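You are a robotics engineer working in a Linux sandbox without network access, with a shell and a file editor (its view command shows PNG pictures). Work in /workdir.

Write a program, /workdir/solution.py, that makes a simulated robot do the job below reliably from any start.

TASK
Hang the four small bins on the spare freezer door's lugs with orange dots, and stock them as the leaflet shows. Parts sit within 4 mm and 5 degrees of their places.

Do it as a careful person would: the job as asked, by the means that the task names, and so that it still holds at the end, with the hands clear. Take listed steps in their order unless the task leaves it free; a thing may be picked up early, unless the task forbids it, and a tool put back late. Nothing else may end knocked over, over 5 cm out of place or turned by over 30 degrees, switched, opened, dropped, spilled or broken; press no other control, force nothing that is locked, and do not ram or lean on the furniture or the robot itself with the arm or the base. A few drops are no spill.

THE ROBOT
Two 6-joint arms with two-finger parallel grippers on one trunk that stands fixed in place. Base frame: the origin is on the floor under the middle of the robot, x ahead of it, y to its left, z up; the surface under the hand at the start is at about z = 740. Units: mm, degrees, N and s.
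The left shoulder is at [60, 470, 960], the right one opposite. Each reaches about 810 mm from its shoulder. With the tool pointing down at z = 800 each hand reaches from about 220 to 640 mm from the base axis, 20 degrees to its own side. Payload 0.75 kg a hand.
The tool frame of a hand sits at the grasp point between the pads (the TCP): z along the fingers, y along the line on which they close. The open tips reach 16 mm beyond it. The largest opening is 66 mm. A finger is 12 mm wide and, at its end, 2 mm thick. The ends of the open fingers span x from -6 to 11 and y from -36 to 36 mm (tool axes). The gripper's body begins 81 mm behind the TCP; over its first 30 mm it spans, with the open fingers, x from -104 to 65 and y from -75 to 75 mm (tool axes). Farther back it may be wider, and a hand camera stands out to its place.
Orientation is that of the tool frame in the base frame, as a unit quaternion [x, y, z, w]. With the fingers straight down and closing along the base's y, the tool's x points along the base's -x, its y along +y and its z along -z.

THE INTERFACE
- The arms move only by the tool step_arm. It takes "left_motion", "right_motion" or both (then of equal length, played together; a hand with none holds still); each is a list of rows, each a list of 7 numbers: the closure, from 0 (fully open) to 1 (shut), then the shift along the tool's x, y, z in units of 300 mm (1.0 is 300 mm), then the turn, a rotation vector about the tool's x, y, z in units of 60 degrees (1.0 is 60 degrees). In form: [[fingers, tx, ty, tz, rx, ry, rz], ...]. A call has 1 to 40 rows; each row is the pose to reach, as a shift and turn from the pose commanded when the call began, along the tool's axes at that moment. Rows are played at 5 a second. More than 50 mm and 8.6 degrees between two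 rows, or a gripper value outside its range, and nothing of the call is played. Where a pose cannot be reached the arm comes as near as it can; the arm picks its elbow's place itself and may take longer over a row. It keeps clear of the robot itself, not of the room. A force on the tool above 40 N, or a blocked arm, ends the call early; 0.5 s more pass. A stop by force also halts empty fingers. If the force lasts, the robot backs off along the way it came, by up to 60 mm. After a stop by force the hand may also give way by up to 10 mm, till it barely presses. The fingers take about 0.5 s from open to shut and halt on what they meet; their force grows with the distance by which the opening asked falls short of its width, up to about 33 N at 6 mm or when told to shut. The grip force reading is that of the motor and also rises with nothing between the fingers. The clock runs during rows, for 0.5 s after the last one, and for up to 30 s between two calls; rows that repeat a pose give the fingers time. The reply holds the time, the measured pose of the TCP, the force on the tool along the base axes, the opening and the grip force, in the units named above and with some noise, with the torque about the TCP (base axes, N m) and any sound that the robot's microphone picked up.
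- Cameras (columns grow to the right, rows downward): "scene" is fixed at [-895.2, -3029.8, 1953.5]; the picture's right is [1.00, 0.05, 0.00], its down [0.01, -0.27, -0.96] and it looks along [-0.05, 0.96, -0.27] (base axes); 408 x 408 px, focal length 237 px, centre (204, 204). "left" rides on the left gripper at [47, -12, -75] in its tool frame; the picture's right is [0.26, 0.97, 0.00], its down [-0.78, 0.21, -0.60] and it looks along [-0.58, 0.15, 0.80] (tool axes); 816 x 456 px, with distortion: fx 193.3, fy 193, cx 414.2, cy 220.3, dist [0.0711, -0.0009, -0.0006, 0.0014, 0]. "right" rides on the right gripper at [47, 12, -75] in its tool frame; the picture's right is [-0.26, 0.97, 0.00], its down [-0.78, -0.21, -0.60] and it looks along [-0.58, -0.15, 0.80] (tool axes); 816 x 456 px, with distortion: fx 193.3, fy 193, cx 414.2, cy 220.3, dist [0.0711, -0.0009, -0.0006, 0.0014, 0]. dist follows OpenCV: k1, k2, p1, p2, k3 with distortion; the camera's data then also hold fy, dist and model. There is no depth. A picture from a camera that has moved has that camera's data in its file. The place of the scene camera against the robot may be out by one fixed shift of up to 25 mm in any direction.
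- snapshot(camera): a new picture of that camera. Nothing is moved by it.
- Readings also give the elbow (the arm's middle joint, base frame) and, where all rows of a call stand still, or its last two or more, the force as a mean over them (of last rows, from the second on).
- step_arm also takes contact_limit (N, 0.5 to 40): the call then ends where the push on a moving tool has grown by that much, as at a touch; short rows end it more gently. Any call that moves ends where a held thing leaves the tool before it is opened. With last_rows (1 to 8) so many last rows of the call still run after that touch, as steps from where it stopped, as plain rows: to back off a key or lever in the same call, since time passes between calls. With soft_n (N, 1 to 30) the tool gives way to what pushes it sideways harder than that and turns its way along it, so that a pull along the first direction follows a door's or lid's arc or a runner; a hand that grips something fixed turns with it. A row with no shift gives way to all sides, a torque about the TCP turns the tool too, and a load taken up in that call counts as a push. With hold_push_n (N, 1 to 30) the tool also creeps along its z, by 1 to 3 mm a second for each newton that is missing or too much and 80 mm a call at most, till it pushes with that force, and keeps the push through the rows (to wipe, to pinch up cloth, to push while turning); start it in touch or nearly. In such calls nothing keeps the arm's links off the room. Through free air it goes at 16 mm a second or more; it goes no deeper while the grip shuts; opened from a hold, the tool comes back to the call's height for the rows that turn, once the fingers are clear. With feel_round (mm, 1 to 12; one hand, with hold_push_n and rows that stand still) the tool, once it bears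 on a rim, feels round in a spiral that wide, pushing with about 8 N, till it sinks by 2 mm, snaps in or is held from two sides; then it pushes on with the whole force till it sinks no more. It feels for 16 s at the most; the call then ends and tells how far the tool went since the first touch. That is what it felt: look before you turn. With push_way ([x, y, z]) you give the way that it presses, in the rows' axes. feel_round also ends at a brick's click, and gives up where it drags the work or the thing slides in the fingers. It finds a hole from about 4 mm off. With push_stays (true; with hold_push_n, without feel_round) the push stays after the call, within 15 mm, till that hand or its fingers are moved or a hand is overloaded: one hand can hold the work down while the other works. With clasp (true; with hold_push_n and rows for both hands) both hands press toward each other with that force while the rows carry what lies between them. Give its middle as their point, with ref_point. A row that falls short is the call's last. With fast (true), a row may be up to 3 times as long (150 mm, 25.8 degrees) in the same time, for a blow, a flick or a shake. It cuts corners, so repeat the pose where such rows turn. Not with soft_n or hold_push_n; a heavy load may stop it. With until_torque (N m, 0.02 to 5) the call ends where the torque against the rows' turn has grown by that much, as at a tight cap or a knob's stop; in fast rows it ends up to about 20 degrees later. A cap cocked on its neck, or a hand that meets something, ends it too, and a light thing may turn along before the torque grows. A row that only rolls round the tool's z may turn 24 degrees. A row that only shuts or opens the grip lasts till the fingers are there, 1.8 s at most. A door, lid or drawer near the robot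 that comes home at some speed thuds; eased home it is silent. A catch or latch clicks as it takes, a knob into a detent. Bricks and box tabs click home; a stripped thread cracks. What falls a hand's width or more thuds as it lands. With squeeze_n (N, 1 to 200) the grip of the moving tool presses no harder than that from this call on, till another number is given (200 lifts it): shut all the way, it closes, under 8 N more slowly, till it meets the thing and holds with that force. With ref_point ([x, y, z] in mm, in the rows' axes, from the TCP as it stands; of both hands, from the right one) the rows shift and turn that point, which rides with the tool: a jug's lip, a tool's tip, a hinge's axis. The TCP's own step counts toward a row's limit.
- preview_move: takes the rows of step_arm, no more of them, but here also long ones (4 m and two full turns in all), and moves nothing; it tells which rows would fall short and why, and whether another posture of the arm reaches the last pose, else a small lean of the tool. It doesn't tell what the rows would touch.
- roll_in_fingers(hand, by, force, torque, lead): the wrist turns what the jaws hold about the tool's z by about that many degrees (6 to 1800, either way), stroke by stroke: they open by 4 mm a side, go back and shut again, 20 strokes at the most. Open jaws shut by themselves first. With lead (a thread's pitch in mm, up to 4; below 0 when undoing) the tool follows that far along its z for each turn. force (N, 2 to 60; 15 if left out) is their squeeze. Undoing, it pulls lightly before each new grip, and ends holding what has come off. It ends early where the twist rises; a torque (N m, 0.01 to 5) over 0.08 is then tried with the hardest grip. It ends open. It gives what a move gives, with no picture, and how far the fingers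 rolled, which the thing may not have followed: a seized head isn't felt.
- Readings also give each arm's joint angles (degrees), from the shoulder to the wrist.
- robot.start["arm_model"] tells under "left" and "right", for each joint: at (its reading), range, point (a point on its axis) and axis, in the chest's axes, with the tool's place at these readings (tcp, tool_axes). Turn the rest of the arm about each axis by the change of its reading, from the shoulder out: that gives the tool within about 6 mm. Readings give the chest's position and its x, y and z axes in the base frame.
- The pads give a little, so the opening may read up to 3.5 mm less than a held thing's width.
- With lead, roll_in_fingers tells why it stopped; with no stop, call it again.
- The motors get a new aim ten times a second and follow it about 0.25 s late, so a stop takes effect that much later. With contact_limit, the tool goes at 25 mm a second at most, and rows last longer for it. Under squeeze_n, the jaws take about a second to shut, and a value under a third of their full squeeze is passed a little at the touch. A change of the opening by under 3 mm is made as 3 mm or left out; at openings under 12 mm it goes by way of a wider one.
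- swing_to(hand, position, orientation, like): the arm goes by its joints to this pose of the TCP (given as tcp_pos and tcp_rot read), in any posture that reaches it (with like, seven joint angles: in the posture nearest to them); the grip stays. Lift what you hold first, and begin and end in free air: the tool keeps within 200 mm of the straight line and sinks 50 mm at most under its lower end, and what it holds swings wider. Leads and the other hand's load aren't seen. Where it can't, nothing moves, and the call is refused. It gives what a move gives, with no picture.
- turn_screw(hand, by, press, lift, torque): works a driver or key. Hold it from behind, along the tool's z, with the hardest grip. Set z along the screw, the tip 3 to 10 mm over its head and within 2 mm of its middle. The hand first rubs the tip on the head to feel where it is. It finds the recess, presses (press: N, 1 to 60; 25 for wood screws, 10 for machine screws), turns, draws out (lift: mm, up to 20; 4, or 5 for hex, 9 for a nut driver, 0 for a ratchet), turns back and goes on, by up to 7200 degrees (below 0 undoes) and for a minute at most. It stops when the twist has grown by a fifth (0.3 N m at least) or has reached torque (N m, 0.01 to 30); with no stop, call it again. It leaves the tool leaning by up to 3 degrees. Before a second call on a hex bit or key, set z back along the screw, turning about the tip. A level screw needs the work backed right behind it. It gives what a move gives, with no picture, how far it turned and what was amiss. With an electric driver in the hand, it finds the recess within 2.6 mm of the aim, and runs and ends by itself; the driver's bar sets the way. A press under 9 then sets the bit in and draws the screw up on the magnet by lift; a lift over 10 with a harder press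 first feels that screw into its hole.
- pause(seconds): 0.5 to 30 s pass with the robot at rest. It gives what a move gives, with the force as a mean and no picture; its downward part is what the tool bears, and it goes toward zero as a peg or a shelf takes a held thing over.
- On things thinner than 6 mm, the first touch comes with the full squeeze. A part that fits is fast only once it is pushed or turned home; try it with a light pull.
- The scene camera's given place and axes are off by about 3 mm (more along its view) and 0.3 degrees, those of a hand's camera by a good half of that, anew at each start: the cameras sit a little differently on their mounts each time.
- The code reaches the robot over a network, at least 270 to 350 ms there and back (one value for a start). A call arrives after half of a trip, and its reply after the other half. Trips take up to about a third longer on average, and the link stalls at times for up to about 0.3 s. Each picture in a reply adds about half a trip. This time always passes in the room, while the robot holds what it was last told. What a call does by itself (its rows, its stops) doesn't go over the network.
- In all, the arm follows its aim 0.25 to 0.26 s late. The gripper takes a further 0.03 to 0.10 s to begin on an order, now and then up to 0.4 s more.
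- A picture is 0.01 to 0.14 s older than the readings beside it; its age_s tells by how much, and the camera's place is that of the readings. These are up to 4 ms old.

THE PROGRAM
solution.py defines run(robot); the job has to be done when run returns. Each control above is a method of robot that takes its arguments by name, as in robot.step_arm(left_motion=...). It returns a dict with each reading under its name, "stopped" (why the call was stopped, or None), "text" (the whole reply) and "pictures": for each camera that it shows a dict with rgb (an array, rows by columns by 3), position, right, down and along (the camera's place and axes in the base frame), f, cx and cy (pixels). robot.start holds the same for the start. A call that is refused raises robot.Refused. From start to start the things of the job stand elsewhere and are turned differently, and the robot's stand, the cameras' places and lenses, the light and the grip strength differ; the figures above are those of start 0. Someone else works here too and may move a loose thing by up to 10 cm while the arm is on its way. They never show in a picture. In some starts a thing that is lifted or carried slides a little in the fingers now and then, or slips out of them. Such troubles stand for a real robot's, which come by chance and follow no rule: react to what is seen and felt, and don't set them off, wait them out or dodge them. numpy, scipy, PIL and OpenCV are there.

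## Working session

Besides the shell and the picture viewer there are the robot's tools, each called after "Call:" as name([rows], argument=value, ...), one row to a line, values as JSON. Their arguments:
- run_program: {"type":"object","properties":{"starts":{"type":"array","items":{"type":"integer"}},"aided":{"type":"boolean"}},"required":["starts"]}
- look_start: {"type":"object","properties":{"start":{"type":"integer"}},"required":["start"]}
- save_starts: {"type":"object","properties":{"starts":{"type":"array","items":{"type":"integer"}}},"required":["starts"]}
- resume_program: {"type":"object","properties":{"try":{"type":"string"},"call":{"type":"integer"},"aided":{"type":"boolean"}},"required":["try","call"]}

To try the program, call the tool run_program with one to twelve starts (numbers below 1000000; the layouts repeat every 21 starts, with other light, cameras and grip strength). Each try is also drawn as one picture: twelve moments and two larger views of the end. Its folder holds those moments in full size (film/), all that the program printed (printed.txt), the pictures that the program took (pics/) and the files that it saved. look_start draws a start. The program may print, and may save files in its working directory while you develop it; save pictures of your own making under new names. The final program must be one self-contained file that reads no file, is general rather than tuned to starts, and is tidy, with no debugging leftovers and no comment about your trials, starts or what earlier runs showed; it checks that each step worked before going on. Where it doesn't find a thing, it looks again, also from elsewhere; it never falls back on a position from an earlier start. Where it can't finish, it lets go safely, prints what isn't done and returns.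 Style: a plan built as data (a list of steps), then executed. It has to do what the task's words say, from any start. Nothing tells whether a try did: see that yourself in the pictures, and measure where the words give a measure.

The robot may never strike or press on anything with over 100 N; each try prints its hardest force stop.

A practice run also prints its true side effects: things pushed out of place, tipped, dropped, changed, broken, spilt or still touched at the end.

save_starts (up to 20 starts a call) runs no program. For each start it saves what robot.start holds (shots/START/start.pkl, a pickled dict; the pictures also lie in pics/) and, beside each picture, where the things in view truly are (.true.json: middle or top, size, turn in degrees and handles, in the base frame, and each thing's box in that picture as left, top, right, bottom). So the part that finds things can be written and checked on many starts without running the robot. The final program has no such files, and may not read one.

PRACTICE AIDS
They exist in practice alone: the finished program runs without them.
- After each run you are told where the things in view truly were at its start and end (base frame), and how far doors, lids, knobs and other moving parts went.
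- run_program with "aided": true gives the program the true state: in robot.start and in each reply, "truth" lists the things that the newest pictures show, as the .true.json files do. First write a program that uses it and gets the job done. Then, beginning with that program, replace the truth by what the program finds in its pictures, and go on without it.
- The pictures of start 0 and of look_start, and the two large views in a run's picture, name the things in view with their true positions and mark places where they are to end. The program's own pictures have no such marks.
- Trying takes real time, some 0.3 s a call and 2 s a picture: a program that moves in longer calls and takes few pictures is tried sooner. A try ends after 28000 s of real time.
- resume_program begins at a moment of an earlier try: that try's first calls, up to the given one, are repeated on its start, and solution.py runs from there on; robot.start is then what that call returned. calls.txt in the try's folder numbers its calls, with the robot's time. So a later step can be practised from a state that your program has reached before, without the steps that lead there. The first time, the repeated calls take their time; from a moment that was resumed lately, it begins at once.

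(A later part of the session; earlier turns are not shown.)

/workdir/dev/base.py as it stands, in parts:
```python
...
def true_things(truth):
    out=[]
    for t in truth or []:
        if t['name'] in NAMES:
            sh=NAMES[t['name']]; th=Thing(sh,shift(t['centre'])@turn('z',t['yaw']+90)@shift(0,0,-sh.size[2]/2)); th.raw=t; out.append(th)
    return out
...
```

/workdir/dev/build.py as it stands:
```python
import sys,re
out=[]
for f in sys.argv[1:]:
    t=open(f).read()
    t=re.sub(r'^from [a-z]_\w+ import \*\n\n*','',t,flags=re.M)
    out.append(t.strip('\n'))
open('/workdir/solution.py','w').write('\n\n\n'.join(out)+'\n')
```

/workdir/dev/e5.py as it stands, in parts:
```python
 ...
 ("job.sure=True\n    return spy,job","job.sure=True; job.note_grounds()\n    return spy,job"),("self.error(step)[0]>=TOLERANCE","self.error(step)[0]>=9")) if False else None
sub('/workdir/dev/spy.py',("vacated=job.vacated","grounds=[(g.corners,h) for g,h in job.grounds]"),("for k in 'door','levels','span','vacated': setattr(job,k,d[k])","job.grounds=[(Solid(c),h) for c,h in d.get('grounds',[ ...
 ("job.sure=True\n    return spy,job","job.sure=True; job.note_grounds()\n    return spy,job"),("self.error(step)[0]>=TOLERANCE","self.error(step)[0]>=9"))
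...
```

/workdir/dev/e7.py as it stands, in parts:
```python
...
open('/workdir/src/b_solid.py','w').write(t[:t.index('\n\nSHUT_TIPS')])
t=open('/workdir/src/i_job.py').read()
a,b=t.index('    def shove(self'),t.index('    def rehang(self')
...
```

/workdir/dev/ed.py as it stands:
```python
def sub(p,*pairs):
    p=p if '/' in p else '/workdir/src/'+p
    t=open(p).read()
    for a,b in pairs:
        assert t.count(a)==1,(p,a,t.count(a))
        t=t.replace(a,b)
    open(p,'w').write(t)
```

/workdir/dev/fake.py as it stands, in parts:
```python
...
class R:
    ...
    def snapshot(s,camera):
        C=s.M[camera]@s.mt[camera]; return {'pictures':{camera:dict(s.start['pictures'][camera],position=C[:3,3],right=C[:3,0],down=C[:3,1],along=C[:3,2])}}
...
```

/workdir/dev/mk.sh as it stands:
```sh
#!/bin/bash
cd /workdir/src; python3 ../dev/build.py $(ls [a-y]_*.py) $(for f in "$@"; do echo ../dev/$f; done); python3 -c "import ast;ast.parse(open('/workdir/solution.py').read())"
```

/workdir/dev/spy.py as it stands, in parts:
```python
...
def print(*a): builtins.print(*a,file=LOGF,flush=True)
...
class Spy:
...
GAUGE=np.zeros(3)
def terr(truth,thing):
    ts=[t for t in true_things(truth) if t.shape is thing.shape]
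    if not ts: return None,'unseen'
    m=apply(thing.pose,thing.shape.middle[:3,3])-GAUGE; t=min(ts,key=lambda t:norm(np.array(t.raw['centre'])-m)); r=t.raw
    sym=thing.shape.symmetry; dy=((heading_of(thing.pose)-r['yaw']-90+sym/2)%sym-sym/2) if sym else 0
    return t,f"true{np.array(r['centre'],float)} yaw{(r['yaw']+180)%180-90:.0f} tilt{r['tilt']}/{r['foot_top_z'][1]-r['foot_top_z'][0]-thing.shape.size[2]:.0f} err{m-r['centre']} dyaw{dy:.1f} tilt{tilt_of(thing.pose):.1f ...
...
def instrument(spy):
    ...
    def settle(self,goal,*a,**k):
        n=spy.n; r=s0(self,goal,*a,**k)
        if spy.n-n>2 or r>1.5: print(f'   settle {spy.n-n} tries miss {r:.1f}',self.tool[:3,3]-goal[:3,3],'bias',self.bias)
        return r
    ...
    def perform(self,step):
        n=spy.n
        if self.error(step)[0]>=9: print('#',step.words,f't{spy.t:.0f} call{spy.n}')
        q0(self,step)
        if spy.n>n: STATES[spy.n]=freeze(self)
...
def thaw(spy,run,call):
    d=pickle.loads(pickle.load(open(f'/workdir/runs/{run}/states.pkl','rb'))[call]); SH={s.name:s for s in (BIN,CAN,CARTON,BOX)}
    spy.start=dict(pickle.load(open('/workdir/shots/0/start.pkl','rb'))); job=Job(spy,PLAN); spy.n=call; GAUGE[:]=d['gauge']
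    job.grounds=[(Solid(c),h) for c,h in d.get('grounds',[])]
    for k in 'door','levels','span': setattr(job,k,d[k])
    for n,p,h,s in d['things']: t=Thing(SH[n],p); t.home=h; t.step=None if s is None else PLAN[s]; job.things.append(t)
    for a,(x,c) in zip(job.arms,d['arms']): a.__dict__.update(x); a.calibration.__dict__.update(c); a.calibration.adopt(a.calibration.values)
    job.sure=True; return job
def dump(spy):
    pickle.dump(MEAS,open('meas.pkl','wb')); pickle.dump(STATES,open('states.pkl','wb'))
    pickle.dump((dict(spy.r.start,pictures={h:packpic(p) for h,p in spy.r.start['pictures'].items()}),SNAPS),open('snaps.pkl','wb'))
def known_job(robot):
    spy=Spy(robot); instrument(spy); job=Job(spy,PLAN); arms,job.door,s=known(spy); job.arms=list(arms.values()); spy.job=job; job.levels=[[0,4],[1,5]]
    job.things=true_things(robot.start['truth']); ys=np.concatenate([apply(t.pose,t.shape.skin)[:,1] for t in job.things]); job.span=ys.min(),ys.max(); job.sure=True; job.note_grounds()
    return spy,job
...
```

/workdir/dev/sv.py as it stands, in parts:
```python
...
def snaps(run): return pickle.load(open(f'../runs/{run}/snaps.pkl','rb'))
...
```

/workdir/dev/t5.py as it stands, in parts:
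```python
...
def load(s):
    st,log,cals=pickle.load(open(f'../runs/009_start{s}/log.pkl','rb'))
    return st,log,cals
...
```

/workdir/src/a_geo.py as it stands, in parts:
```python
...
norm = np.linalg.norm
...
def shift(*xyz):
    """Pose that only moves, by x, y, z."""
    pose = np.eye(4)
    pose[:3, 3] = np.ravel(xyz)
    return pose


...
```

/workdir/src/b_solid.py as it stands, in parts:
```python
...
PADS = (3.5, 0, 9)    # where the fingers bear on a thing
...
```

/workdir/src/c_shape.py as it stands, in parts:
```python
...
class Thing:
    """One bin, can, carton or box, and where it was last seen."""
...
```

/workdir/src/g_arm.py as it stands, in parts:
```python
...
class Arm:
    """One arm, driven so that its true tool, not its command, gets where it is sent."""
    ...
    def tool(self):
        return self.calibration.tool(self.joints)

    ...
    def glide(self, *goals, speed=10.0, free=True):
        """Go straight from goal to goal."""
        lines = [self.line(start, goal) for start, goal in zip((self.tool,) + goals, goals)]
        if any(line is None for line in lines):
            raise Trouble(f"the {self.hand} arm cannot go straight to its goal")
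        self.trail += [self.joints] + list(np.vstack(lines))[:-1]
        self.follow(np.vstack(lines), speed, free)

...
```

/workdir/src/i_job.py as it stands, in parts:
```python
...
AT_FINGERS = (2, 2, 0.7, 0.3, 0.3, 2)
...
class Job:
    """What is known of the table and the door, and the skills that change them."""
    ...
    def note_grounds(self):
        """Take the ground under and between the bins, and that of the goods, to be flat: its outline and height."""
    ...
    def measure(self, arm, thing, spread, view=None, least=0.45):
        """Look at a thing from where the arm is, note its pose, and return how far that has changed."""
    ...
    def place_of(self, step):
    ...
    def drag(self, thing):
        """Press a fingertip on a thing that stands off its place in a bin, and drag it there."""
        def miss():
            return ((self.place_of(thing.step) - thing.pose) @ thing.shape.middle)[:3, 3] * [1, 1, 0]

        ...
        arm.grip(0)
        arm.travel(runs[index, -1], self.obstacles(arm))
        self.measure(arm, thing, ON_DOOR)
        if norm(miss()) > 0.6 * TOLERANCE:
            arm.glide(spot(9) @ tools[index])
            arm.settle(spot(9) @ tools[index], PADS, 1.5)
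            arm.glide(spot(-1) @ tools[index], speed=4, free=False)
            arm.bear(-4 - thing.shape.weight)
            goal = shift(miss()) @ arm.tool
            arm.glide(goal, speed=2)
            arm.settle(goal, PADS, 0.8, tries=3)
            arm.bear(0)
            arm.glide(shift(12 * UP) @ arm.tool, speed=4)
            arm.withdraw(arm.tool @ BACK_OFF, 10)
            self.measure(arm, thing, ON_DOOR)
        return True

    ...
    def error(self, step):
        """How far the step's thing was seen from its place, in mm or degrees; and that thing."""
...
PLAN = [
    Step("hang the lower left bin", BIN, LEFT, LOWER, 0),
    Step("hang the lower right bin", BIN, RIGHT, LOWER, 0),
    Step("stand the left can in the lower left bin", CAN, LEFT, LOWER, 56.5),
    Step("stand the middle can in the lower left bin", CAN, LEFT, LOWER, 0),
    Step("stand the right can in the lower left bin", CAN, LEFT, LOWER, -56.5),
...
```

Call:
run_program(starts=[0,2,3,6,12,15], aided=true)

```text
start 0: the program ran to its end; ended at 42 s after 19 calls; force stops 0; side effects: none; picture: runs/032_start0/film.png
truly, at the start (base frame, mm): small door bin middle [397.0, 451.0, 774.0], turned -90.0 degrees; small door bin middle [397.0, 239.0, 774.0], turned -90.0 degrees; small door bin middle [503.0, 451.0, 774.0], turned -90.0 degrees; small door bin middle [503.0, 239.0, 774.0], turned -90.0 degrees; peach nectar can middle [399.0, 35.0, 793.0], turned -110.0 degrees; peach nectar can middle [399.0, -49.0, 793.0], turned -85.0 degrees; peach nectar can middle [410.0, -142.0, 793.0], turned 116.0 degrees; lemon ice carton middle [399.0, -233.0, 790.0], turned -87.0 degrees; lemon ice carton middle [475.0, -233.0, 790.0], turned 76.0 degrees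; freeze pop box middle [499.0, -35.0, 793.0], turned -88.0 degrees; blue t-shirt middle [490.0, -495.0, 779.0], its own corners (two of the hem, then the upper outer ends) [[409.0, -490.0, 746.0], [485.0, -472.0, 745.0], [506.0, -593.0, 745.0], [429.0, -422.0, 747.0]], the middle of its top edge [582.0, -548.0, 746.0], 17% lying open; white tub middle [481.0, -505.0, 777.0], turned -90.0 degrees
truly, at the end (base frame, mm): small door bin middle [397.0, 451.0, 774.0], turned -90.0 degrees; small door bin middle [397.0, 239.0, 774.0], turned -90.0 degrees; small door bin middle [503.0, 451.0, 774.0], turned -90.0 degrees; small door bin middle [503.0, 239.0, 774.0], turned -90.0 degrees; peach nectar can middle [399.0, 35.0, 793.0], turned -110.0 degrees; peach nectar can middle [399.0, -49.0, 793.0], turned -85.0 degrees; peach nectar can middle [410.0, -142.0, 793.0], turned 116.0 degrees; lemon ice carton middle [399.0, -233.0, 790.0], turned -87.0 degrees; lemon ice carton middle [475.0, -233.0, 790.0], turned 76.0 degrees; freeze pop box middle [499.0, -35.0, 793.0], turned -88.0 degrees; stock tray middle [451.0, -105.0, 747.0], turned -90.0 degrees; bin tray middle [451.0, 345.0, 747.0], turned -90.0 degrees; blue t-shirt middle [490.0, -495.0, 779.0], its own corners (two of the hem, then the upper outer ends) [[409.0, -490.0, 746.0], [485.0, -472.0, 745.0], [506.0, -593.0, 745.0], [429.0, -422.0, 747.0]], the middle of its top edge [582.0, -548.0, 746.0], 17% lying open

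start 2: the program ran to its end; ended at 42 s after 19 calls; force stops 0; side effects: none; picture: runs/032_start2/film.png
truly, at the start (base frame, mm): small door bin middle [397.0, 451.0, 774.0], turned -90.0 degrees; small door bin middle [397.0, 239.0, 774.0], turned -90.0 degrees; small door bin middle [503.0, 451.0, 774.0], turned -90.0 degrees; small door bin middle [503.0, 239.0, 774.0], turned -90.0 degrees; peach nectar can middle [399.0, 35.0, 793.0], turned -110.0 degrees; peach nectar can middle [399.0, -49.0, 793.0], turned -85.0 degrees; peach nectar can middle [624.0, -194.0, 789.0], turned -89.0 degrees; lemon ice carton middle [399.0, -233.0, 790.0], turned -87.0 degrees; lemon ice carton middle [488.0, -234.0, 790.0], turned 29.0 degrees; freeze pop box middle [499.0, -35.0, 793.0], turned -88.0 degrees; blue t-shirt middle [490.0, -495.0, 779.0], its own corners (two of the hem, then the upper outer ends) [[409.0, -490.0, 746.0], [485.0, -472.0, 745.0], [506.0, -593.0, 745.0], [429.0, -422.0, 747.0]], the middle of its top edge [582.0, -548.0, 746.0], 17% lying open; white tub middle [481.0, -505.0, 777.0], turned -90.0 degrees
truly, at the end (base frame, mm): small door bin middle [397.0, 451.0, 774.0], turned -90.0 degrees; small door bin middle [397.0, 239.0, 774.0], turned -90.0 degrees; small door bin middle [503.0, 451.0, 774.0], turned -90.0 degrees; small door bin middle [503.0, 239.0, 774.0], turned -90.0 degrees; peach nectar can middle [399.0, 35.0, 793.0], turned -110.0 degrees; peach nectar can middle [399.0, -49.0, 793.0], turned -85.0 degrees; peach nectar can middle [624.0, -194.0, 789.0], turned -89.0 degrees; lemon ice carton middle [399.0, -233.0, 790.0], turned -87.0 degrees; lemon ice carton middle [488.0,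 -234.0, 790.0], turned 29.0 degrees; freeze pop box middle [499.0, -35.0, 793.0], turned -88.0 degrees; stock tray middle [451.0, -105.0, 747.0], turned -90.0 degrees; bin tray middle [451.0, 345.0, 747.0], turned -90.0 degrees; blue t-shirt middle [490.0, -495.0, 779.0], its own corners (two of the hem, then the upper outer ends) [[409.0, -490.0, 746.0], [485.0, -472.0, 745.0], [506.0, -593.0, 745.0], [429.0, -422.0, 747.0]], the middle of its top edge [582.0, -548.0, 746.0], 17% lying open

start 3: the program ran to its end; ended at 42 s after 19 calls; force stops 0; side effects: none; picture: runs/032_start3/film.png
truly, at the start (base frame, mm): small door bin middle [397.0, 451.0, 774.0], turned -90.0 degrees; small door bin middle [397.0, 239.0, 774.0], turned -90.0 degrees; small door bin middle [503.0, 451.0, 774.0], turned -90.0 degrees; small door bin middle [503.0, 239.0, 774.0], turned -90.0 degrees; peach nectar can middle [416.0, 29.0, 793.0], turned 111.0 degrees; peach nectar can middle [391.0, -63.0, 793.0], turned -84.0 degrees; peach nectar can middle [376.0, -161.0, 793.0], turned -92.0 degrees; lemon ice carton middle [395.0, -247.0, 790.0], turned -86.0 degrees; lemon ice carton middle [488.0, -201.0, 790.0], turned 5.0 degrees; freeze pop box middle [491.0, -46.0, 793.0], turned -87.0 degrees; blue t-shirt middle [490.0, -495.0, 779.0], its own corners (two of the hem, then the upper outer ends) [[409.0, -490.0, 746.0], [485.0, -472.0, 745.0], [506.0, -593.0, 745.0], [429.0, -422.0, 747.0]], the middle of its top edge [582.0, -548.0, 746.0], 17% lying open; white tub middle [481.0, -505.0, 777.0], turned -90.0 degrees
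truly, at the end (base frame, mm): small door bin middle [397.0, 451.0, 774.0], turned -90.0 degrees; small door bin middle [397.0, 239.0, 774.0], turned -90.0 degrees; small door bin middle [503.0, 451.0, 774.0], turned -90.0 degrees; small door bin middle [503.0, 239.0, 774.0], turned -90.0 degrees; peach nectar can middle [416.0, 29.0, 793.0], turned 111.0 degrees; peach nectar can middle [391.0, -63.0, 793.0], turned -84.0 degrees; peach nectar can middle [376.0, -161.0, 793.0], turned -92.0 degrees; lemon ice carton middle [395.0, -247.0, 790.0], turned -86.0 degrees; lemon ice carton middle [488.0, -201.0, 790.0], turned 5.0 degrees; freeze pop box middle [491.0, -46.0, 793.0], turned -87.0 degrees; stock tray middle [445.0, -118.0, 747.0], turned -89.0 degrees; bin tray middle [451.0, 345.0, 747.0], turned -90.0 degrees; blue t-shirt middle [490.0, -495.0, 779.0], its own corners (two of the hem, then the upper outer ends) [[409.0, -490.0, 746.0], [485.0, -472.0, 745.0], [506.0, -593.0, 745.0], [429.0, -422.0, 747.0]], the middle of its top edge [582.0, -548.0, 746.0], 17% lying open

start 6: the program ran to its end; ended at 43 s after 19 calls; force stops 0; side effects: none; picture: runs/032_start6/film.png
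truly, at the start (base frame, mm): small door bin middle [397.0, 451.0, 774.0], turned -90.0 degrees; small door bin middle [397.0, 239.0, 774.0], turned -90.0 degrees; small door bin middle [503.0, 451.0, 774.0], turned -90.0 degrees; small door bin middle [503.0, 239.0, 774.0], turned -90.0 degrees; peach nectar can middle [395.0, 23.0, 793.0], turned -109.0 degrees; peach nectar can middle [396.0, -61.0, 793.0], turned -84.0 degrees; lemon ice carton middle [398.0, -245.0, 790.0], turned -86.0 degrees; lemon ice carton middle [501.0, -229.0, 790.0], turned -177.0 degrees; freeze pop box middle [496.0, -45.0, 793.0], turned -87.0 degrees; blue t-shirt middle [490.0, -495.0, 779.0], its own corners (two of the hem, then the upper outer ends) [[409.0, -490.0, 746.0], [485.0, -472.0, 745.0], [506.0, -593.0, 745.0], [429.0, -422.0, 747.0]], the middle of its top edge [582.0, -548.0, 746.0], 17% lying open; white tub middle [481.0, -505.0, 777.0], turned -90.0 degrees
truly, at the end (base frame, mm): small door bin middle [397.0, 451.0, 774.0], turned -90.0 degrees; small door bin middle [397.0, 239.0, 774.0], turned -90.0 degrees; small door bin middle [503.0, 451.0, 774.0], turned -90.0 degrees; small door bin middle [503.0, 239.0, 774.0], turned -90.0 degrees; peach nectar can middle [395.0, 23.0, 793.0], turned -109.0 degrees; peach nectar can middle [396.0, -61.0, 793.0], turned -84.0 degrees; peach nectar can middle [622.0, -231.0, 789.0], turned 156.0 degrees; lemon ice carton middle [398.0, -245.0, 790.0], turned -86.0 degrees; lemon ice carton middle [501.0, -229.0, 790.0], turned -177.0 degrees; freeze pop box middle [496.0, -45.0, 793.0], turned -87.0 degrees; stock tray middle [449.0, -116.0, 747.0], turned -89.0 degrees; bin tray middle [451.0, 345.0, 747.0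], turned -90.0 degrees; blue t-shirt middle [490.0, -495.0, 779.0], its own corners (two of the hem, then the upper outer ends) [[409.0, -490.0, 746.0], [485.0, -472.0, 745.0], [506.0, -593.0, 745.0], [429.0, -422.0, 747.0]], the middle of its top edge [582.0, -548.0, 746.0], 17% lying open

start 12: the program ran to its end; ended at 175 s after 64 calls; force stops 0; side effects: none; picture: runs/032_start12/film.png
truly, at the start (base frame, mm): small door bin middle [395.0, 442.0, 774.0], turned -90.0 degrees; small door bin middle [393.0, 230.0, 774.0], turned -90.0 degrees; small door bin middle [501.0, 441.0, 774.0], turned -90.0 degrees; small door bin middle [499.0, 229.0, 774.0], turned -90.0 degrees; peach nectar can middle [400.0, 16.0, 793.0], turned -168.0 degrees; peach nectar can middle [382.0, -78.0, 793.0], turned -90.0 degrees; peach nectar can middle [633.0, -237.0, 789.0], turned -174.0 degrees; lemon ice carton middle [378.0, -217.0, 790.0], turned 159.0 degrees; lemon ice carton middle [462.0, -268.0, 790.0], turned 75.0 degrees; freeze pop box middle [483.0, -73.0, 793.0], turned -93.0 degrees; blue t-shirt middle [490.0, -495.0, 779.0], its own corners (two of the hem, then the upper outer ends) [[409.0, -490.0, 746.0], [485.0, -472.0, 745.0], [506.0, -593.0, 745.0], [429.0, -422.0, 747.0]], the middle of its top edge [582.0, -548.0, 746.0], 17% lying open; white tub middle [481.0, -505.0, 777.0], turned -90.0 degrees; spare freezer door middle [685.0, 116.0, 981.0], turned -90.0 degrees
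truly, at the end (base frame, mm): small door bin middle [395.0, 442.0, 774.0], turned -90.0 degrees; small door bin middle [628.0, 8.0, 867.0], turned -90.0 degrees; small door bin middle [501.0, 441.0, 774.0], turned -90.0 degrees; small door bin middle [499.0, 229.0, 774.0], turned -90.0 degrees; peach nectar can middle [400.0, 16.0, 793.0], turned -168.0 degrees; peach nectar can middle [382.0, -78.0, 793.0], turned -90.0 degrees; peach nectar can middle [633.0, -237.0, 789.0], turned -174.0 degrees; lemon ice carton middle [372.0, -222.0, 790.0], turned 159.0 degrees; lemon ice carton middle [462.0, -268.0, 790.0], turned 75.0 degrees; freeze pop box middle [483.0, -73.0, 793.0], turned -93.0 degrees; stock tray middle [429.0, -138.0, 747.0], turned -95.0 degrees; bin tray middle [448.0, 335.0, 747.0], turned -90.0 degrees; blue t-shirt middle [490.0, -495.0, 779.0], its own corners (two of the hem, then the upper outer ends) [[409.0, -490.0, 746.0], [485.0, -472.0, 745.0], [506.0, -593.0, 745.0], [429.0, -422.0, 747.0]], the middle of its top edge [582.0, -548.0, 746.0], 17% lying open

start 15: the program ran to its end; ended at 62 s after 23 calls; force stops 0; side effects: none; picture: runs/032_start15/film.png
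truly, at the start (base frame, mm): small door bin middle [397.0, 451.0, 774.0], turned -90.0 degrees; small door bin middle [397.0, 239.0, 774.0], turned -90.0 degrees; small door bin middle [503.0, 451.0, 774.0], turned -90.0 degrees; small door bin middle [503.0, 239.0, 774.0], turned -90.0 degrees; peach nectar can middle [397.0, 37.0, 793.0], turned 97.0 degrees; peach nectar can middle [386.0, -56.0, 793.0], turned -84.0 degrees; lemon ice carton middle [421.0, -236.0, 790.0], turned 93.0 degrees; lemon ice carton middle [488.0, -214.0, 790.0], turned -91.0 degrees; freeze pop box middle [486.0, -40.0, 793.0], turned -87.0 degrees; blue t-shirt middle [490.0, -495.0, 779.0], its own corners (two of the hem, then the upper outer ends) [[409.0, -490.0, 746.0], [485.0, -472.0, 745.0], [506.0, -593.0, 745.0], [429.0, -422.0, 747.0]], the middle of its top edge [582.0, -548.0, 746.0], 17% lying open; white tub middle [481.0, -505.0, 777.0], turned -90.0 degrees
truly, at the end (base frame, mm): small door bin middle [397.0, 451.0, 774.0], turned -90.0 degrees; small door bin middle [397.0, 239.0, 774.0], turned -90.0 degrees; small door bin middle [503.0, 451.0, 774.0], turned -90.0 degrees; small door bin middle [503.0, 239.0, 774.0], turned -90.0 degrees; peach nectar can middle [397.0, 37.0, 793.0], turned 97.0 degrees; peach nectar can middle [386.0, -56.0, 793.0], turned -84.0 degrees; peach nectar can middle [592.0, -265.0, 789.0], turned 89.0 degrees; lemon ice carton middle [421.0, -236.0, 790.0], turned 93.0 degrees; lemon ice carton middle [488.0, -214.0, 790.0], turned -91.0 degrees; freeze pop box middle [486.0, -40.0, 793.0], turned -87.0 degrees; stock tray middle [438.0, -111.0, 747.0], turned -89.0 degrees; bin tray middle [451.0, 345.0, 747.0], turned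 -90.0 degrees; blue t-shirt middle [490.0, -495.0, 779.0], its own corners (two of the hem, then the upper outer ends) [[409.0, -490.0, 746.0], [485.0, -472.0, 745.0], [506.0, -593.0, 745.0], [429.0, -422.0, 747.0]], the middle of its top edge [582.0, -548.0, 746.0], 17% lying open
```

```bash
cd /workdir; tail -n 12 runs/032_start0/log.txt | cut -c1-200; tail -n 22 runs/032_start12/log.txt | cut -c1-200; tail -n 3 runs/032_start15/log.txt | cut -c1-200
```

```text
  File "solution.py", line 1603, in perform
    self.review()
    ~~~~~~~~~~~^^
  File "solution.py", line 1299, in review
    self.find(views)
    ~~~~~~~~~^^^^^^^
  File "solution.py", line 1756, in find
    if dd and not GAUGE.any(): GAUGE[:]=self.door[:3,3]-[dd[0][0]-59,dd[0][1],740]; print('gauge',GAUGE,'door',dd[0],'levels',self.levels.tolist())
                                                                                                                              ^^^^^^^^^^^^^^^^^^
AttributeError: 'list' object has no attribute 'tolist'

end 41.5
   STOP step_arm stopped in row 10 (right hand): the held thing left the tool; the commanded pose is now the measured one
   TEXT 43 ['stopped in row 10 (right hand): the held thing left the tool; the commanded pose is now the measured one']
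To stand the left carton in the lower right bin: the right arm was stopped: stopped in row 10 (right hand): the held thing left the tool; the commanded pose is now the measured one.
Traceback (most recent call last):
  File "solution.py", line 1818, in run
    off[:]=0,0; job.perform(PLAN[i])
                ~~~~~~~~~~~^^^^^^^^^
  File "solution.py", line 1777, in perform
    q0(self,step)
    ~~^^^^^^^^^^^
  File "solution.py", line 1603, in perform
    self.review()
    ~~~~~~~~~~~^^
  File "solution.py", line 1299, in review
    self.find(views)
    ~~~~~~~~~^^^^^^^
  File "solution.py", line 1756, in find
    if dd and not GAUGE.any(): GAUGE[:]=self.door[:3,3]-[dd[0][0]-59,dd[0][1],740]; print('gauge',GAUGE,'door',dd[0],'levels',self.levels.tolist())
                                                                                                                              ^^^^^^^^^^^^^^^^^^
AttributeError: 'list' object has no attribute 'tolist'

end 174.1
AttributeError: 'list' object has no attribute 'tolist'

end 61.4
```

```bash
cd /workdir; head -n 3 runs/032_start0/log.txt | cut -c1-200; head -n 4 runs/032_start15/log.txt | cut -c1-200; grep -v TEXT runs/032_start12/log.txt | head -n 16 | cut -c1-200
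```

```text
# hang the upper right bin t0 call0
To hang the upper right bin: no arm can bring a bin to its place.
Traceback (most recent call last):
# hang the lower right bin t0 call0
  move left v-11.7 from[397. 239.] hd0 tcp[-17.  87.  59.] z[ 0.6  0.  -0.8] x[0.8 0.  0.6]
 4 pick true[397. 239. 774.] yaw0 tilt0/0 err[-7.2 -1.7  3.8] dyaw-0.7 tilt0.0 e0.69 c0.34 n130 op23.8 d8.3
To hang the lower right bin: the bin has moved.
# hang the lower right bin t0 call0
  move left v-11.6 from[393. 230.] hd0 tcp[-17.  87.  59.] z[ 0.6  0.  -0.8] x[0.8 0.  0.6]
 4 pick true[393. 230. 774.] yaw0 tilt0/0 err[ 0.4 -0.7 -1.1] dyaw-0.5 tilt0.0 e0.81 c0.43 n138 op23.8 d1.3
   settle 5 tries miss 0.6 [0.2 0.2 0.2] bias [ 0.   0.1 -0.   0.3  0.1  0.2]
 13 pick true[394. 230. 774.] yaw0 tilt0/0 err[ 0.8 -0.4 -0.7] dyaw-0.2 tilt0.1 e0.62 c0.47 n91 op2.3 d1.5
 15 pick true[395. 231. 797.] yaw1 tilt0/1 err[ 0.2 -0.1  0.1] dyaw-0.3 tilt0.7 e0.66 c0.51 n92 op2.3 d2.1
 18 carry true[575.   8. 887.] yaw0 tilt0/1 err[0.1 0.9 0.2] dyaw0.2 tilt0.5 e0.76 c0.61 n87 op2.3 d0.6
 25 hang true[623.   9. 888.] yaw0 tilt1/3 err[-0.8  1.3  1.1] dyaw0.8 tilt1.0 e0.73 c0.69 n76 op2.3 d0.7
 32 let_go true[628.   8. 867.] yaw0 tilt0/0 err[-0.2  1.  -0.4] dyaw0.1 tilt0.6 e0.77 c0.63 n118 op12.2 d0.7
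# stand the left carton in the lower right bin t85 call32
  move right v-16.2 from[ 378. -217.] hd-111 tcp[ -4. -15.  97.] z[ 0.2  0.7 -0.7] x[ 0.2 -0.7 -0.7]
 37 pick true[ 378. -217.  790.] yaw69 tilt0/0 err[ 0.3 -0.2  0.5] dyaw0.1 tilt0.0 e0.86 c0.63 n90 op66.1 d0.6
 39 pick true[ 378. -217.  790.] yaw69 tilt0/0 err[ 0.2 -0.6 -0.4] dyaw-0.7 tilt0.1 e0.83 c0.64 n49 op66.1 d1.0
   STOP step_arm stopped in row 10 (right hand): the held thing left the tool; the commanded pose is now the measured one
To stand the left carton in the lower right bin: the right arm was stopped: stopped in row 10 (right hand): the held thing left the tool; the commanded pose is now the measured one.
Traceback (most recent call last):
```

```bash
cd /workdir/dev; python3 - <<'E'
from ed import sub
sub('/workdir/dev/spy.py',("job.levels=[[0,4],[1,5]]","job.levels=np.array([[0,4],[1,5]])"),
("    job.sure=True; return job","""    if not job.grounds:
        th=job.things; job.things=[Thing(t.shape,t.home) for t in th]
        st=pickle.load(open(f'/workdir/runs/{run}/snaps.pkl','rb'))[0]; job.things=true_things(st['truth'])
        for t in job.things: t.pose=shift(GAUGE)@t.pose
        job.note_grounds(); job.things=th
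    job.sure=True; return job"""))
E
python3 -c "
import pickle
for s in (0,2,7): print(s,list(pickle.load(open(f'../runs/030_start{s}/states.pkl','rb'))))"
cat > ex14.py <<'E'
def run(robot):
    spy=Spy(robot); instrument(spy); job=thaw(spy,'030_start2',335)
    p0=Job.place_of; off={}
    Job.place_of=lambda self,step: p0(self,step)@shift(*off.get(step,(0,0)),0)
    try:
        for i in (2,3,4,5,6,7,8,9):
            job.perform(PLAN[i])
            for o in {3:((6,0),(0,0)),5:((-5,0),(6,2),(0,0)),6:((7,0),(0,0)),9:((7,0),(0,0),(0,4),(0,0))}.get(i,()):
                off[PLAN[i]]=o; print('## offset',o,'want',job.place_of(PLAN[i])[:2,3]-GAUGE[:2]); job.perform(PLAN[i])
    except Exception: print(traceback.format_exc())
    print('end',spy.t); dump(spy)
E
./mk.sh base.py spy.py ex14.py
```

```text
0 [82, 115, 141, 213, 238, 289, 323, 379, 434, 462]
2 [86, 114, 140, 164, 218, 305, 335, 386, 431]
7 [86, 111, 136, 159, 211, 260, 315, 372, 482]
```

Call:
resume_program(try="030_start2", call=335, aided=true)

```text
start 2: the program ran to its end; ended at 2000 s after 486 calls; force stops 0; side effects: none; picture: runs/033_start2/film.png
truly, at the start (base frame, mm): small door bin middle [397.0, 451.0, 774.0], turned -90.0 degrees; small door bin middle [397.0, 239.0, 774.0], turned -90.0 degrees; small door bin middle [503.0, 451.0, 774.0], turned -90.0 degrees; small door bin middle [503.0, 239.0, 774.0], turned -90.0 degrees; peach nectar can middle [399.0, 35.0, 793.0], turned -110.0 degrees; peach nectar can middle [399.0, -49.0, 793.0], turned -85.0 degrees; peach nectar can middle [624.0, -194.0, 789.0], turned -89.0 degrees; lemon ice carton middle [399.0, -233.0, 790.0], turned -87.0 degrees; lemon ice carton middle [488.0, -234.0, 790.0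], turned 29.0 degrees; freeze pop box middle [499.0, -35.0, 793.0], turned -88.0 degrees; blue t-shirt middle [490.0, -495.0, 779.0], its own corners (two of the hem, then the upper outer ends) [[409.0, -490.0, 746.0], [485.0, -472.0, 745.0], [506.0, -593.0, 745.0], [429.0, -422.0, 747.0]], the middle of its top edge [582.0, -548.0, 746.0], 17% lying open; white tub middle [481.0, -505.0, 777.0], turned -90.0 degrees
truly, at the end (base frame, mm): small door bin middle [397.0, 451.0, 774.0], turned -90.0 degrees; small door bin middle [627.0, 8.0, 867.0], turned -90.0 degrees; small door bin middle [503.0, 451.0, 774.0], turned -90.0 degrees; small door bin middle [627.0, 223.0, 822.0], turned -90.0 degrees; peach nectar can middle [627.0, 279.0, 845.0], turned -61.0 degrees; peach nectar can middle [629.0, 223.0, 845.0], turned -35.0 degrees; peach nectar can middle [625.0, 165.0, 845.0], turned -107.0 degrees; lemon ice carton middle [631.0, 52.0, 887.0], turned -88.0 degrees; lemon ice carton middle [632.0, -34.0, 887.0], turned 91.0 degrees; freeze pop box middle [499.0, -35.0, 793.0], turned -88.0 degrees; spare freezer door middle [685.0, 116.0, 981.0], turned -90.0 degrees; stock tray middle [451.0, -105.0, 747.0], turned -90.0 degrees; bin tray middle [451.0, 345.0, 747.0], turned -90.0 degrees; door leaflet middle [808.0, -398.0, 873.0], turned -103.0 degrees
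truly, parts that move: white pizza box back wall turns from 90 (shut) to 0 (open) degrees: -0 at the start, -0 to -0 on the way, -0 at the end
```

```bash
cd /workdir; grep -v TEXT runs/033_start2/log.txt | sed 's/ c0\.[0-9]*//; s/ dyaw/ dy/; s/  */ /g' | cut -c1-140 | head -70
```

```text
## offset (6, 0) want [633.5 223. ]
 shove left v8.1 cost1.0 z [ 0.3 0. -0.9] x [0.9 0. 0.3] stroke [6.7 0.8 0. ]
 340 drag true[627. 223. 845.] yaw53 tilt2/3 err[-0.7 -0.8 -1.7] dy0.0 tilt0.9 e0.84 n34 op0.0 d0.8
 settle 3 tries miss 3.0 [-2.2 -2.1 0.3] bias [ 0.1 -0.1 0.1 -0.1 -0.1 0.2]
 351 drag true[628. 222. 845.] yaw53 tilt2/3 err[-0.9 -0.2 -2.5] dy0.0 tilt0.7 e0.86 n33 op0.0 d1.2
 shove left v8.0 cost1.0 z [ 0.3 0. -0.9] x [0.9 0. 0.3] stroke [6.4 1.2 0. ]
 354 drag true[628. 222. 845.] yaw53 tilt2/3 err[-0.9 -0.1 -2.5] dy0.0 tilt0.7 e0.89 n33 op0.0 d0.1
 settle 3 tries miss 3.4 [-2.6 -2. 0.2] bias [-0. -0.1 0.2 0.1 0.1 0.1]
 366 drag true[629. 222. 845.] yaw53 tilt2/2 err[-0.5 -0.4 -2.1] dy0.0 tilt0.6 e0.92 n33 op0.0 d1.4
 shove left v8.0 cost1.0 z [ 0.3 0. -0.9] x [0.9 0. 0.3] stroke [5. 1.4 0. ]
 369 drag true[629. 222. 845.] yaw53 tilt2/2 err[-0.7 -0.6 -2.1] dy0.0 tilt0.6 e0.87 n35 op0.0 d0.3
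 379 drag true[630. 222. 845.] yaw54 tilt2/2 err[-0.9 -0.6 -1.6] dy0.0 tilt0.6 e0.88 n31 op0.0 d1.0
 shove left v8.0 cost1.0 z [ 0.3 0. -0.9] x [0.9 0. 0.3] stroke [4.4 1.6 0. ]
 382 drag true[630. 222. 845.] yaw54 tilt2/2 err[-0.7 -0.5 -2.1] dy0.0 tilt0.5 e0.87 n35 op0.0 d0.6
 settle 3 tries miss 1.5 [-1. -1.2 0.2] bias [-0.1 0.1 0. -0.1 0. 0. ]
 393 drag true[630. 222. 845.] yaw54 tilt2/2 err[-1.1 -0.4 -2.1] dy0.0 tilt0.5 e0.85 n31 op0.0 d0.4
 shove left v8.0 cost1.0 z [ 0.3 0. -0.9] x [0.9 0. 0.3] stroke [4.6 1.4 0. ]
 396 drag true[630. 222. 845.] yaw54 tilt2/2 err[-1. -0.7 -2.2] dy0.0 tilt0.5 e0.89 n35 op0.0 d0.3
 settle 3 tries miss 2.8 [-2.2 -1.7 0.2] bias [-0.1 -0.1 0.4 -0. -0.1 0.1]
 407 drag true[630. 222. 845.] yaw54 tilt2/2 err[-0.5 -0.8 -2. ] dy0.0 tilt0.4 e0.91 n32 op0.0 d0.6
 shove left v8.0 cost1.0 z [ 0.3 0. -0.9] x [0.9 0. 0.3] stroke [4. 1.8 0. ]
 410 drag true[630. 222. 845.] yaw54 tilt2/2 err[-0.5 -0.9 -1.8] dy0.0 tilt0.4 e0.92 n33 op0.0 d0.2
 settle 3 tries miss 2.3 [-1.8 -1.2 -0.1] bias [-0. -0.1 0.3 0.1 0. 0.1]
 422 drag true[631. 222. 845.] yaw54 tilt2/2 err[-1.1 -0.9 -1.8] dy0.0 tilt0.5 e0.89 n35 op0.0 d0.3
 shove left v7.9 cost1.0 z [ 0.3 0. -0.9] x [0.9 0. 0.3] stroke [3.6 1.9 0. ]
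 425 drag true[631. 222. 845.] yaw54 tilt2/2 err[-1. -0.8 -1.6] dy0.0 tilt0.5 e0.89 n34 op0.0 d0.3
 settle 3 tries miss 3.1 [-2.5 -1.8 0.5] bias [-0. 0. 0.3 -0. -0.2 0. ]
 436 drag true[632. 221. 845.] yaw54 tilt2/2 err[-1.3 -0.3 -1.6] dy0.0 tilt0.5 e0.89 n34 op0.0 d0.9
 shove left v7.9 cost1.0 z [ 0.3 0. -0.9] x [0.9 0. 0.3] stroke [2.8 2.3 0. ]
 439 drag true[632. 221. 845.] yaw54 tilt2/2 err[-1.2 -0.1 -1.6] dy0.0 tilt0.6 e0.89 n34 op0.0 d0.2
 settle 3 tries miss 3.0 [-1.1 -2.7 0.2] bias [ 0. 0.3 -0.3 -0.1 0.2 0.1]
 450 drag true[633. 221. 845.] yaw54 tilt2/2 err[-1.3 -0.5 -1.6] dy0.0 tilt0.7 e0.92 n33 op0.0 d1.0
## offset (0, 0) want [627.5 223. ]
 shove left v7.5 cost1.5 z [ 0.5 0. -0.9] x [0.9 0. 0.5] stroke [-4.2 2.5 0. ]
 453 drag true[633. 221. 845.] yaw54 tilt2/2 err[-1.2 -0.4 -1.5] dy0.0 tilt0.6 e0.86 n25 op0.0 d0.1
 462 drag true[630. 223. 845.] yaw55 tilt2/2 err[-1.6 -0.8 -1.2] dy0.0 tilt0.6 e0.85 n24 op0.0 d3.8
## offset (-5, 0) want [622.5 49.7]
 shove left v6.3 cost2.2 z [ 0.7 -0.2 -0.7] x [ 0.7 -0.2 0.7] stroke [-6.8 0.5 0. ]
 shove right v1.9 cost4.5 z [ 0.7 0.6 -0.5] x [ 0.6 -0.8 -0. ] stroke [-6.8 0.5 0. ]
 465 drag true[630. 50. 887.] yaw0 tilt2/1 err[ 0.7 -0.1 1. ] dy-0.3 tilt1.9 e0.83 n39 op0.0 d1.6
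 settle 3 tries miss 2.9 [ 1.8 2.2 -0.7] bias [ 0. 0.4 -0.5 -0.1 0.2 0.2]
 WATCH 476 carton [622. 53. 887.] -89.0 2 9
 476 drag true[622. 53. 887.] yaw1 tilt2/1 err[ 0.5 -0.1 0.8] dy-0.2 tilt2.2 e0.86 n35 op0.0 d8.7
 shove left v6.7 cost2.2 z [ 0.7 -0.1 -0.7] x [ 0.7 -0.1 0.7] stroke [-0. -3.2 0. ]
 shove right v3.0 cost4.5 z [ 0.6 0.7 -0.5] x [ 0.8 -0.6 -0. ] stroke [-0. -3.2 0. ]
 479 drag true[622. 53. 887.] yaw1 tilt2/1 err[ 0.4 -0.4 0.7] dy-0.2 tilt2.2 e0.90 n44 op0.0 d0.3
 settle 3 tries miss 2.1 [ 1. 1.8 -0.2] bias [-0. 0.4 0. 0.1 0. -0.2]
 491 drag true[623. 52. 887.] yaw1 tilt2/1 err[-0.4 0.1 1. ] dy0.0 tilt2.1 e0.90 n44 op0.0 d0.6
 shove left v6.7 cost2.2 z [ 0.7 -0.1 -0.7] x [ 0.7 -0.1 0.7] stroke [-0.1 -2.4 0. ]
 shove right v3.0 cost4.5 z [ 0.6 0.7 -0.5] x [ 0.8 -0.6 -0. ] stroke [-0.1 -2.4 0. ]
 494 drag true[623. 52. 887.] yaw1 tilt2/1 err[-0.4 -0.1 1.2] dy-0.0 tilt2.2 e0.88 n44 op0.0 d0.4
 settle 3 tries miss 1.1 [ 0.9 0.4 -1.1] bias [-0. 0.3 -0.1 0.2 -0. -0.1]
 505 drag true[624. 50. 887.] yaw1 tilt2/1 err[-0.4 0.5 1.1] dy-0.2 tilt2.1 e0.87 n43 op0.0 d1.7
## offset (6, 2) want [633.5 51.7]
# stand the left carton in the lower right bin t1248 call505
 shove left v7.0 cost2.0 z [ 0.6 -0.2 -0.8] x [ 0.7 -0.3 0.6] stroke [9.9 1.2 0. ]
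 shove right v5.4 cost3.0 z [ 0.8 0.4 -0.5] x [0.4 0.2 0.9] stroke [9.9 1.2 0. ]
 508 drag true[624. 50. 887.] yaw1 tilt2/1 err[-0.5 0.1 0.9] dy-0.2 tilt2.0 e0.90 n51 op0.0 d0.5
 settle 3 tries miss 4.9 [-3.2 -3.5 -0.4] bias [ 0.1 0.5 -0.6 0. 0.3 -0.1]
 519 drag true[628. 48. 887.] yaw1 tilt2/1 err[-0.2 0.2 0.9] dy0.3 tilt1.7 e0.88 n52 op0.0 d4.7
 shove left v6.9 cost2.2 z [ 0.7 -0.2 -0.7] x [ 0.7 -0.2 0.7] stroke [5.7 3.5 0. ]
 shove right v5.6 cost3.0 z [ 0.8 0.4 -0.5] x [0.4 0.2 0.9] stroke [5.7 3.5 0. ]
 522 drag true[628. 48. 887.] yaw1 tilt2/1 err[0.1 0.3 1. ] dy0.2 tilt2.0 e0.88 n56 op0.0 d0.3
 settle 3 tries miss 3.2 [-2.5 -1.9 0.7] bias [-0.1 0.3 -0.4 0.1 0.4 -0.3]
 533 drag true[628. 50. 887.] yaw1 tilt2/1 err[ 0.1 -0.3 1.4] dy0.3 tilt2.6 e0.87 n46 op0.0 d1.4
 shove left v7.1 cost2.0 z [ 0.6 -0.2 -0.8] x [ 0.7 -0.3 0.6] stroke [5.4 2. 0. ]
 shove right v5.7 cost3.0 z [ 0.8 0.4 -0.5] x [0.4 0.2 0.9] stroke [5.4 2. 0. ]
 536 drag true[628. 50. 887.] yaw1 tilt2/1 err[-0.1 -0.2 1. ] dy0.3 tilt2.5 e0.89 n48 op0.0 d0.5
 settle 3 tries miss 3.7 [-2.1 -2.9 -0.3] bias [ 0.1 0.4 -0.3 -0.1 0.2 -0. ]
 547 drag true[629. 49. 887.] yaw2 tilt2/1 err[0.6 0.2 0.9] dy-0.3 tilt2.6 e0.88 n52 op0.0 d1.8
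```

```bash
cd /workdir/dev; cat > e8.py <<'E'
from ed import sub
sub('i_job.py',('''            goal = shift(miss()) @ arm.tool
            arm.glide(goal, speed=2)
            arm.settle(goal, PADS, 0.8, tries=3)
            arm.bear(0)
''','''            start, stroke = arm.tool, np.zeros(3)
            for _ in range(6):    # the arm yields, so the stroke grows until the thing follows
                stroke += miss()
                if norm(miss()) < 1 or norm(stroke) > 24:
                    break
                arm.glide(shift(stroke) @ start, speed=2)
                self.measure(arm, thing, AT_FINGERS)
            arm.bear(0)
'''))
E
python3 e8.py; cat > ex14.py <<'E'
def run(robot):
    spy=Spy(robot); instrument(spy); job=thaw(spy,'030_start2',335)
    p0=Job.place_of; off={}; cur=[None]
    Job.place_of=lambda self,step: p0(self,step)@shift(*off.get(step,(0,0)),0)
    b0=Arm.bear
    def bear(self,load):
        t0=self.tool[:3,3]; b0(self,load); sn=spy.snapshot(camera=self.hand); print('   bear',load,terr(sn['truth'],cur[0])[1][:36],'tool',self.tool[:3,3],self.tool[:3,3]-t0)
    Arm.bear=bear
    try:
        for i,o in ((3,(5,0)),(3,(0,0)),(5,(-4,0)),(5,(0,0)),(6,(0,0))):
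            off[PLAN[i]]=o; cur[0]=job.error(PLAN[i])[1]; print('## offset',o,'want',job.place_of(PLAN[i])[:2,3]-GAUGE[:2]); job.drag(cur[0])
    except Exception: print(traceback.format_exc())
    print('end',spy.t); dump(spy)
E
./mk.sh base.py spy.py ex14.py
```

```text
(no output)
```

Call:
resume_program(try="030_start2", call=335, aided=true)

```text
start 2: the program ran to its end; ended at 1071 s after 98 calls; force stops 0; side effects: none; picture: runs/034_start2/film.png
truly, at the start (base frame, mm): small door bin middle [397.0, 451.0, 774.0], turned -90.0 degrees; small door bin middle [397.0, 239.0, 774.0], turned -90.0 degrees; small door bin middle [503.0, 451.0, 774.0], turned -90.0 degrees; small door bin middle [503.0, 239.0, 774.0], turned -90.0 degrees; peach nectar can middle [399.0, 35.0, 793.0], turned -110.0 degrees; peach nectar can middle [399.0, -49.0, 793.0], turned -85.0 degrees; peach nectar can middle [624.0, -194.0, 789.0], turned -89.0 degrees; lemon ice carton middle [399.0, -233.0, 790.0], turned -87.0 degrees; lemon ice carton middle [488.0, -234.0, 790.0], turned 29.0 degrees; freeze pop box middle [499.0, -35.0, 793.0], turned -88.0 degrees; blue t-shirt middle [490.0, -495.0, 779.0], its own corners (two of the hem, then the upper outer ends) [[409.0, -490.0, 746.0], [485.0, -472.0, 745.0], [506.0, -593.0, 745.0], [429.0, -422.0, 747.0]], the middle of its top edge [582.0, -548.0, 746.0], 17% lying open; white tub middle [481.0, -505.0, 777.0], turned -90.0 degrees
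truly, at the end (base frame, mm): small door bin middle [397.0, 451.0, 774.0], turned -90.0 degrees; small door bin middle [627.0, 7.0, 867.0], turned -90.0 degrees; small door bin middle [503.0, 451.0, 774.0], turned -90.0 degrees; small door bin middle [627.0, 223.0, 822.0], turned -90.0 degrees; peach nectar can middle [628.0, 279.0, 845.0], turned -61.0 degrees; peach nectar can middle [627.0, 222.0, 845.0], turned -36.0 degrees; peach nectar can middle [626.0, 165.0, 845.0], turned -107.0 degrees; lemon ice carton middle [627.0, 49.0, 887.0], turned -90.0 degrees; lemon ice carton middle [630.0, -34.0, 887.0], turned 91.0 degrees; freeze pop box middle [499.0, -35.0, 793.0], turned -88.0 degrees; spare freezer door middle [685.0, 116.0, 981.0], turned -90.0 degrees; stock tray middle [451.0, -105.0, 747.0], turned -90.0 degrees; bin tray middle [451.0, 345.0, 747.0], turned -90.0 degrees; door leaflet middle [808.0, -398.0, 873.0], turned -103.0 degrees
```

```bash
cd /workdir; grep -v -E 'TEXT|shove' runs/034_start2/log.txt | sed 's/ c0\.[0-9]*//; s/ dyaw.*//; s/  */ /g' | cut -c1-120 | head -70
```

```text
## offset (5, 0) want [632.5 223. ]
 340 drag true[627. 223. 845.] yaw53 tilt2/3 err[-0.3 -0.9 -1.6]
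 bear -6.0 true[627. 223. 845.] yaw53 tilt2/3 e tool [610.6 218.5 909.3] [-0.3 0.2 -0. ]
 346 drag true[627. 222. 845.] yaw53 tilt1/2 err[ 0.4 -0. -1.4]
 348 drag true[629. 222. 845.] yaw53 tilt0/0 err[ 0.6 -0. -1.1]
 350 drag true[629. 222. 845.] yaw54 tilt0/0 err[ 0.7 -0.4 -1.1]
 352 drag true[629. 223. 845.] yaw54 tilt1/1 err[ 0.3 -0.6 -1.1]
 354 drag true[631. 223. 846.] yaw54 tilt1/1 err[ 1.5 -0.3 -2. ]
 bear 0 true[628. 222. 845.] yaw54 tilt2/2 e tool [626. 219.4 910.6] [-1.1 0.4 -0.2]
 359 drag true[628. 222. 845.] yaw54 tilt2/2 err[-0.2 -0.4 -1.4]
## offset (0, 0) want [627.5 223. ]
## offset (-4, 0) want [623.5 49.7]
 362 drag true[630. 50. 887.] yaw0 tilt2/1 err[ 0.6 -0.1 1.1]
 bear -6.0 true[630. 51. 886.] yaw0 tilt2/2 er tool [630.5 53.7 945.1] [-1. 1.1 -0.7]
 368 drag true[624. 54. 886.] yaw1 tilt2/1 err[ 0. 0.2 -0.1]
 370 drag true[625. 52. 886.] yaw0 tilt2/1 err[ 0.3 0.5 -0.5]
 372 drag true[625. 52. 886.] yaw0 tilt2/1 err[ 0.2 0.1 -0.8]
 374 drag true[624. 51. 886.] yaw0 tilt2/2 err[ 1. 0. -0.3]
 376 drag true[623. 51. 885.] yaw0 tilt2/1 err[ 0.6 -0. 0.2]
 378 drag true[623. 49. 885.] yaw0 tilt2/1 err[0.9 0.7 0. ]
 bear 0 true[623. 49. 886.] yaw0 tilt2/2 er tool [622.9 47. 945.5] [ 0.1 -0.5 2. ]
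 383 drag true[623. 49. 887.] yaw0 tilt2/1 err[0.8 0.4 0.2]
## offset (0, 0) want [627.5 49.7]
 386 drag true[623. 49. 887.] yaw0 tilt2/1 err[0.5 0.3 1.2]
 bear -6.0 true[623. 49. 886.] yaw0 tilt2/1 er tool [600.7 47.8 944.4] [-0.9 -0.3 -2.1]
 392 drag true[624. 48. 886.] yaw0 tilt2/1 err[0.5 0.1 0.5]
 394 drag true[627. 48. 885.] yaw1 tilt2/1 err[-0.1 -0.2 0.6]
 396 drag true[627. 48. 886.] yaw1 tilt2/1 err[ 0.2 -0.5 -0.4]
 398 drag true[626. 49. 886.] yaw0 tilt2/1 err[ 0.4 -0.4 -0.5]
 400 drag true[627. 49. 885.] yaw0 tilt2/1 err[0.3 0. 0.1]
 bear 0 true[627. 49. 886.] yaw0 tilt2/1 er tool [606. 48.3 945.9] [0.5 0.3 2.1]
 405 drag true[627. 49. 887.] yaw0 tilt2/1 err[-0.1 0.3 0.7]
## offset (0, 0) want [627.5 -34.3]
 411 drag true[630. -34. 887.] yaw1 tilt2/1 err[-0.5 0.3 0.4]
 bear -6.0 true[630. -34. 886.] yaw1 tilt2/2 er tool [626.7 -37.4 942.8] [-0.7 -0.5 -2.2]
 418 drag true[630. -34. 886.] yaw1 tilt2/1 err[-1.3 -1.3 1.2]
 420 drag true[630. -34. 886.] yaw1 tilt2/2 err[-1. -0.9 1.2]
 422 drag true[630. -34. 886.] yaw1 tilt2/1 err[-1.1 -1.2 1.2]
 424 drag true[630. -34. 886.] yaw1 tilt2/1 err[-1.3 -1.2 1.2]
 426 drag true[630. -34. 886.] yaw1 tilt2/1 err[-1.5 -1.2 1.2]
 428 drag true[630. -34. 886.] yaw1 tilt2/1 err[-1.6 -1.1 1.2]
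 bear 0 true[630. -34. 887.] yaw1 tilt2/1 er tool [619.3 -32.1 944.9] [0.6 1.3 3. ]
 433 drag true[630. -34. 887.] yaw1 tilt2/1 err[-0.8 0.4 0.3]
end 1070.2
```

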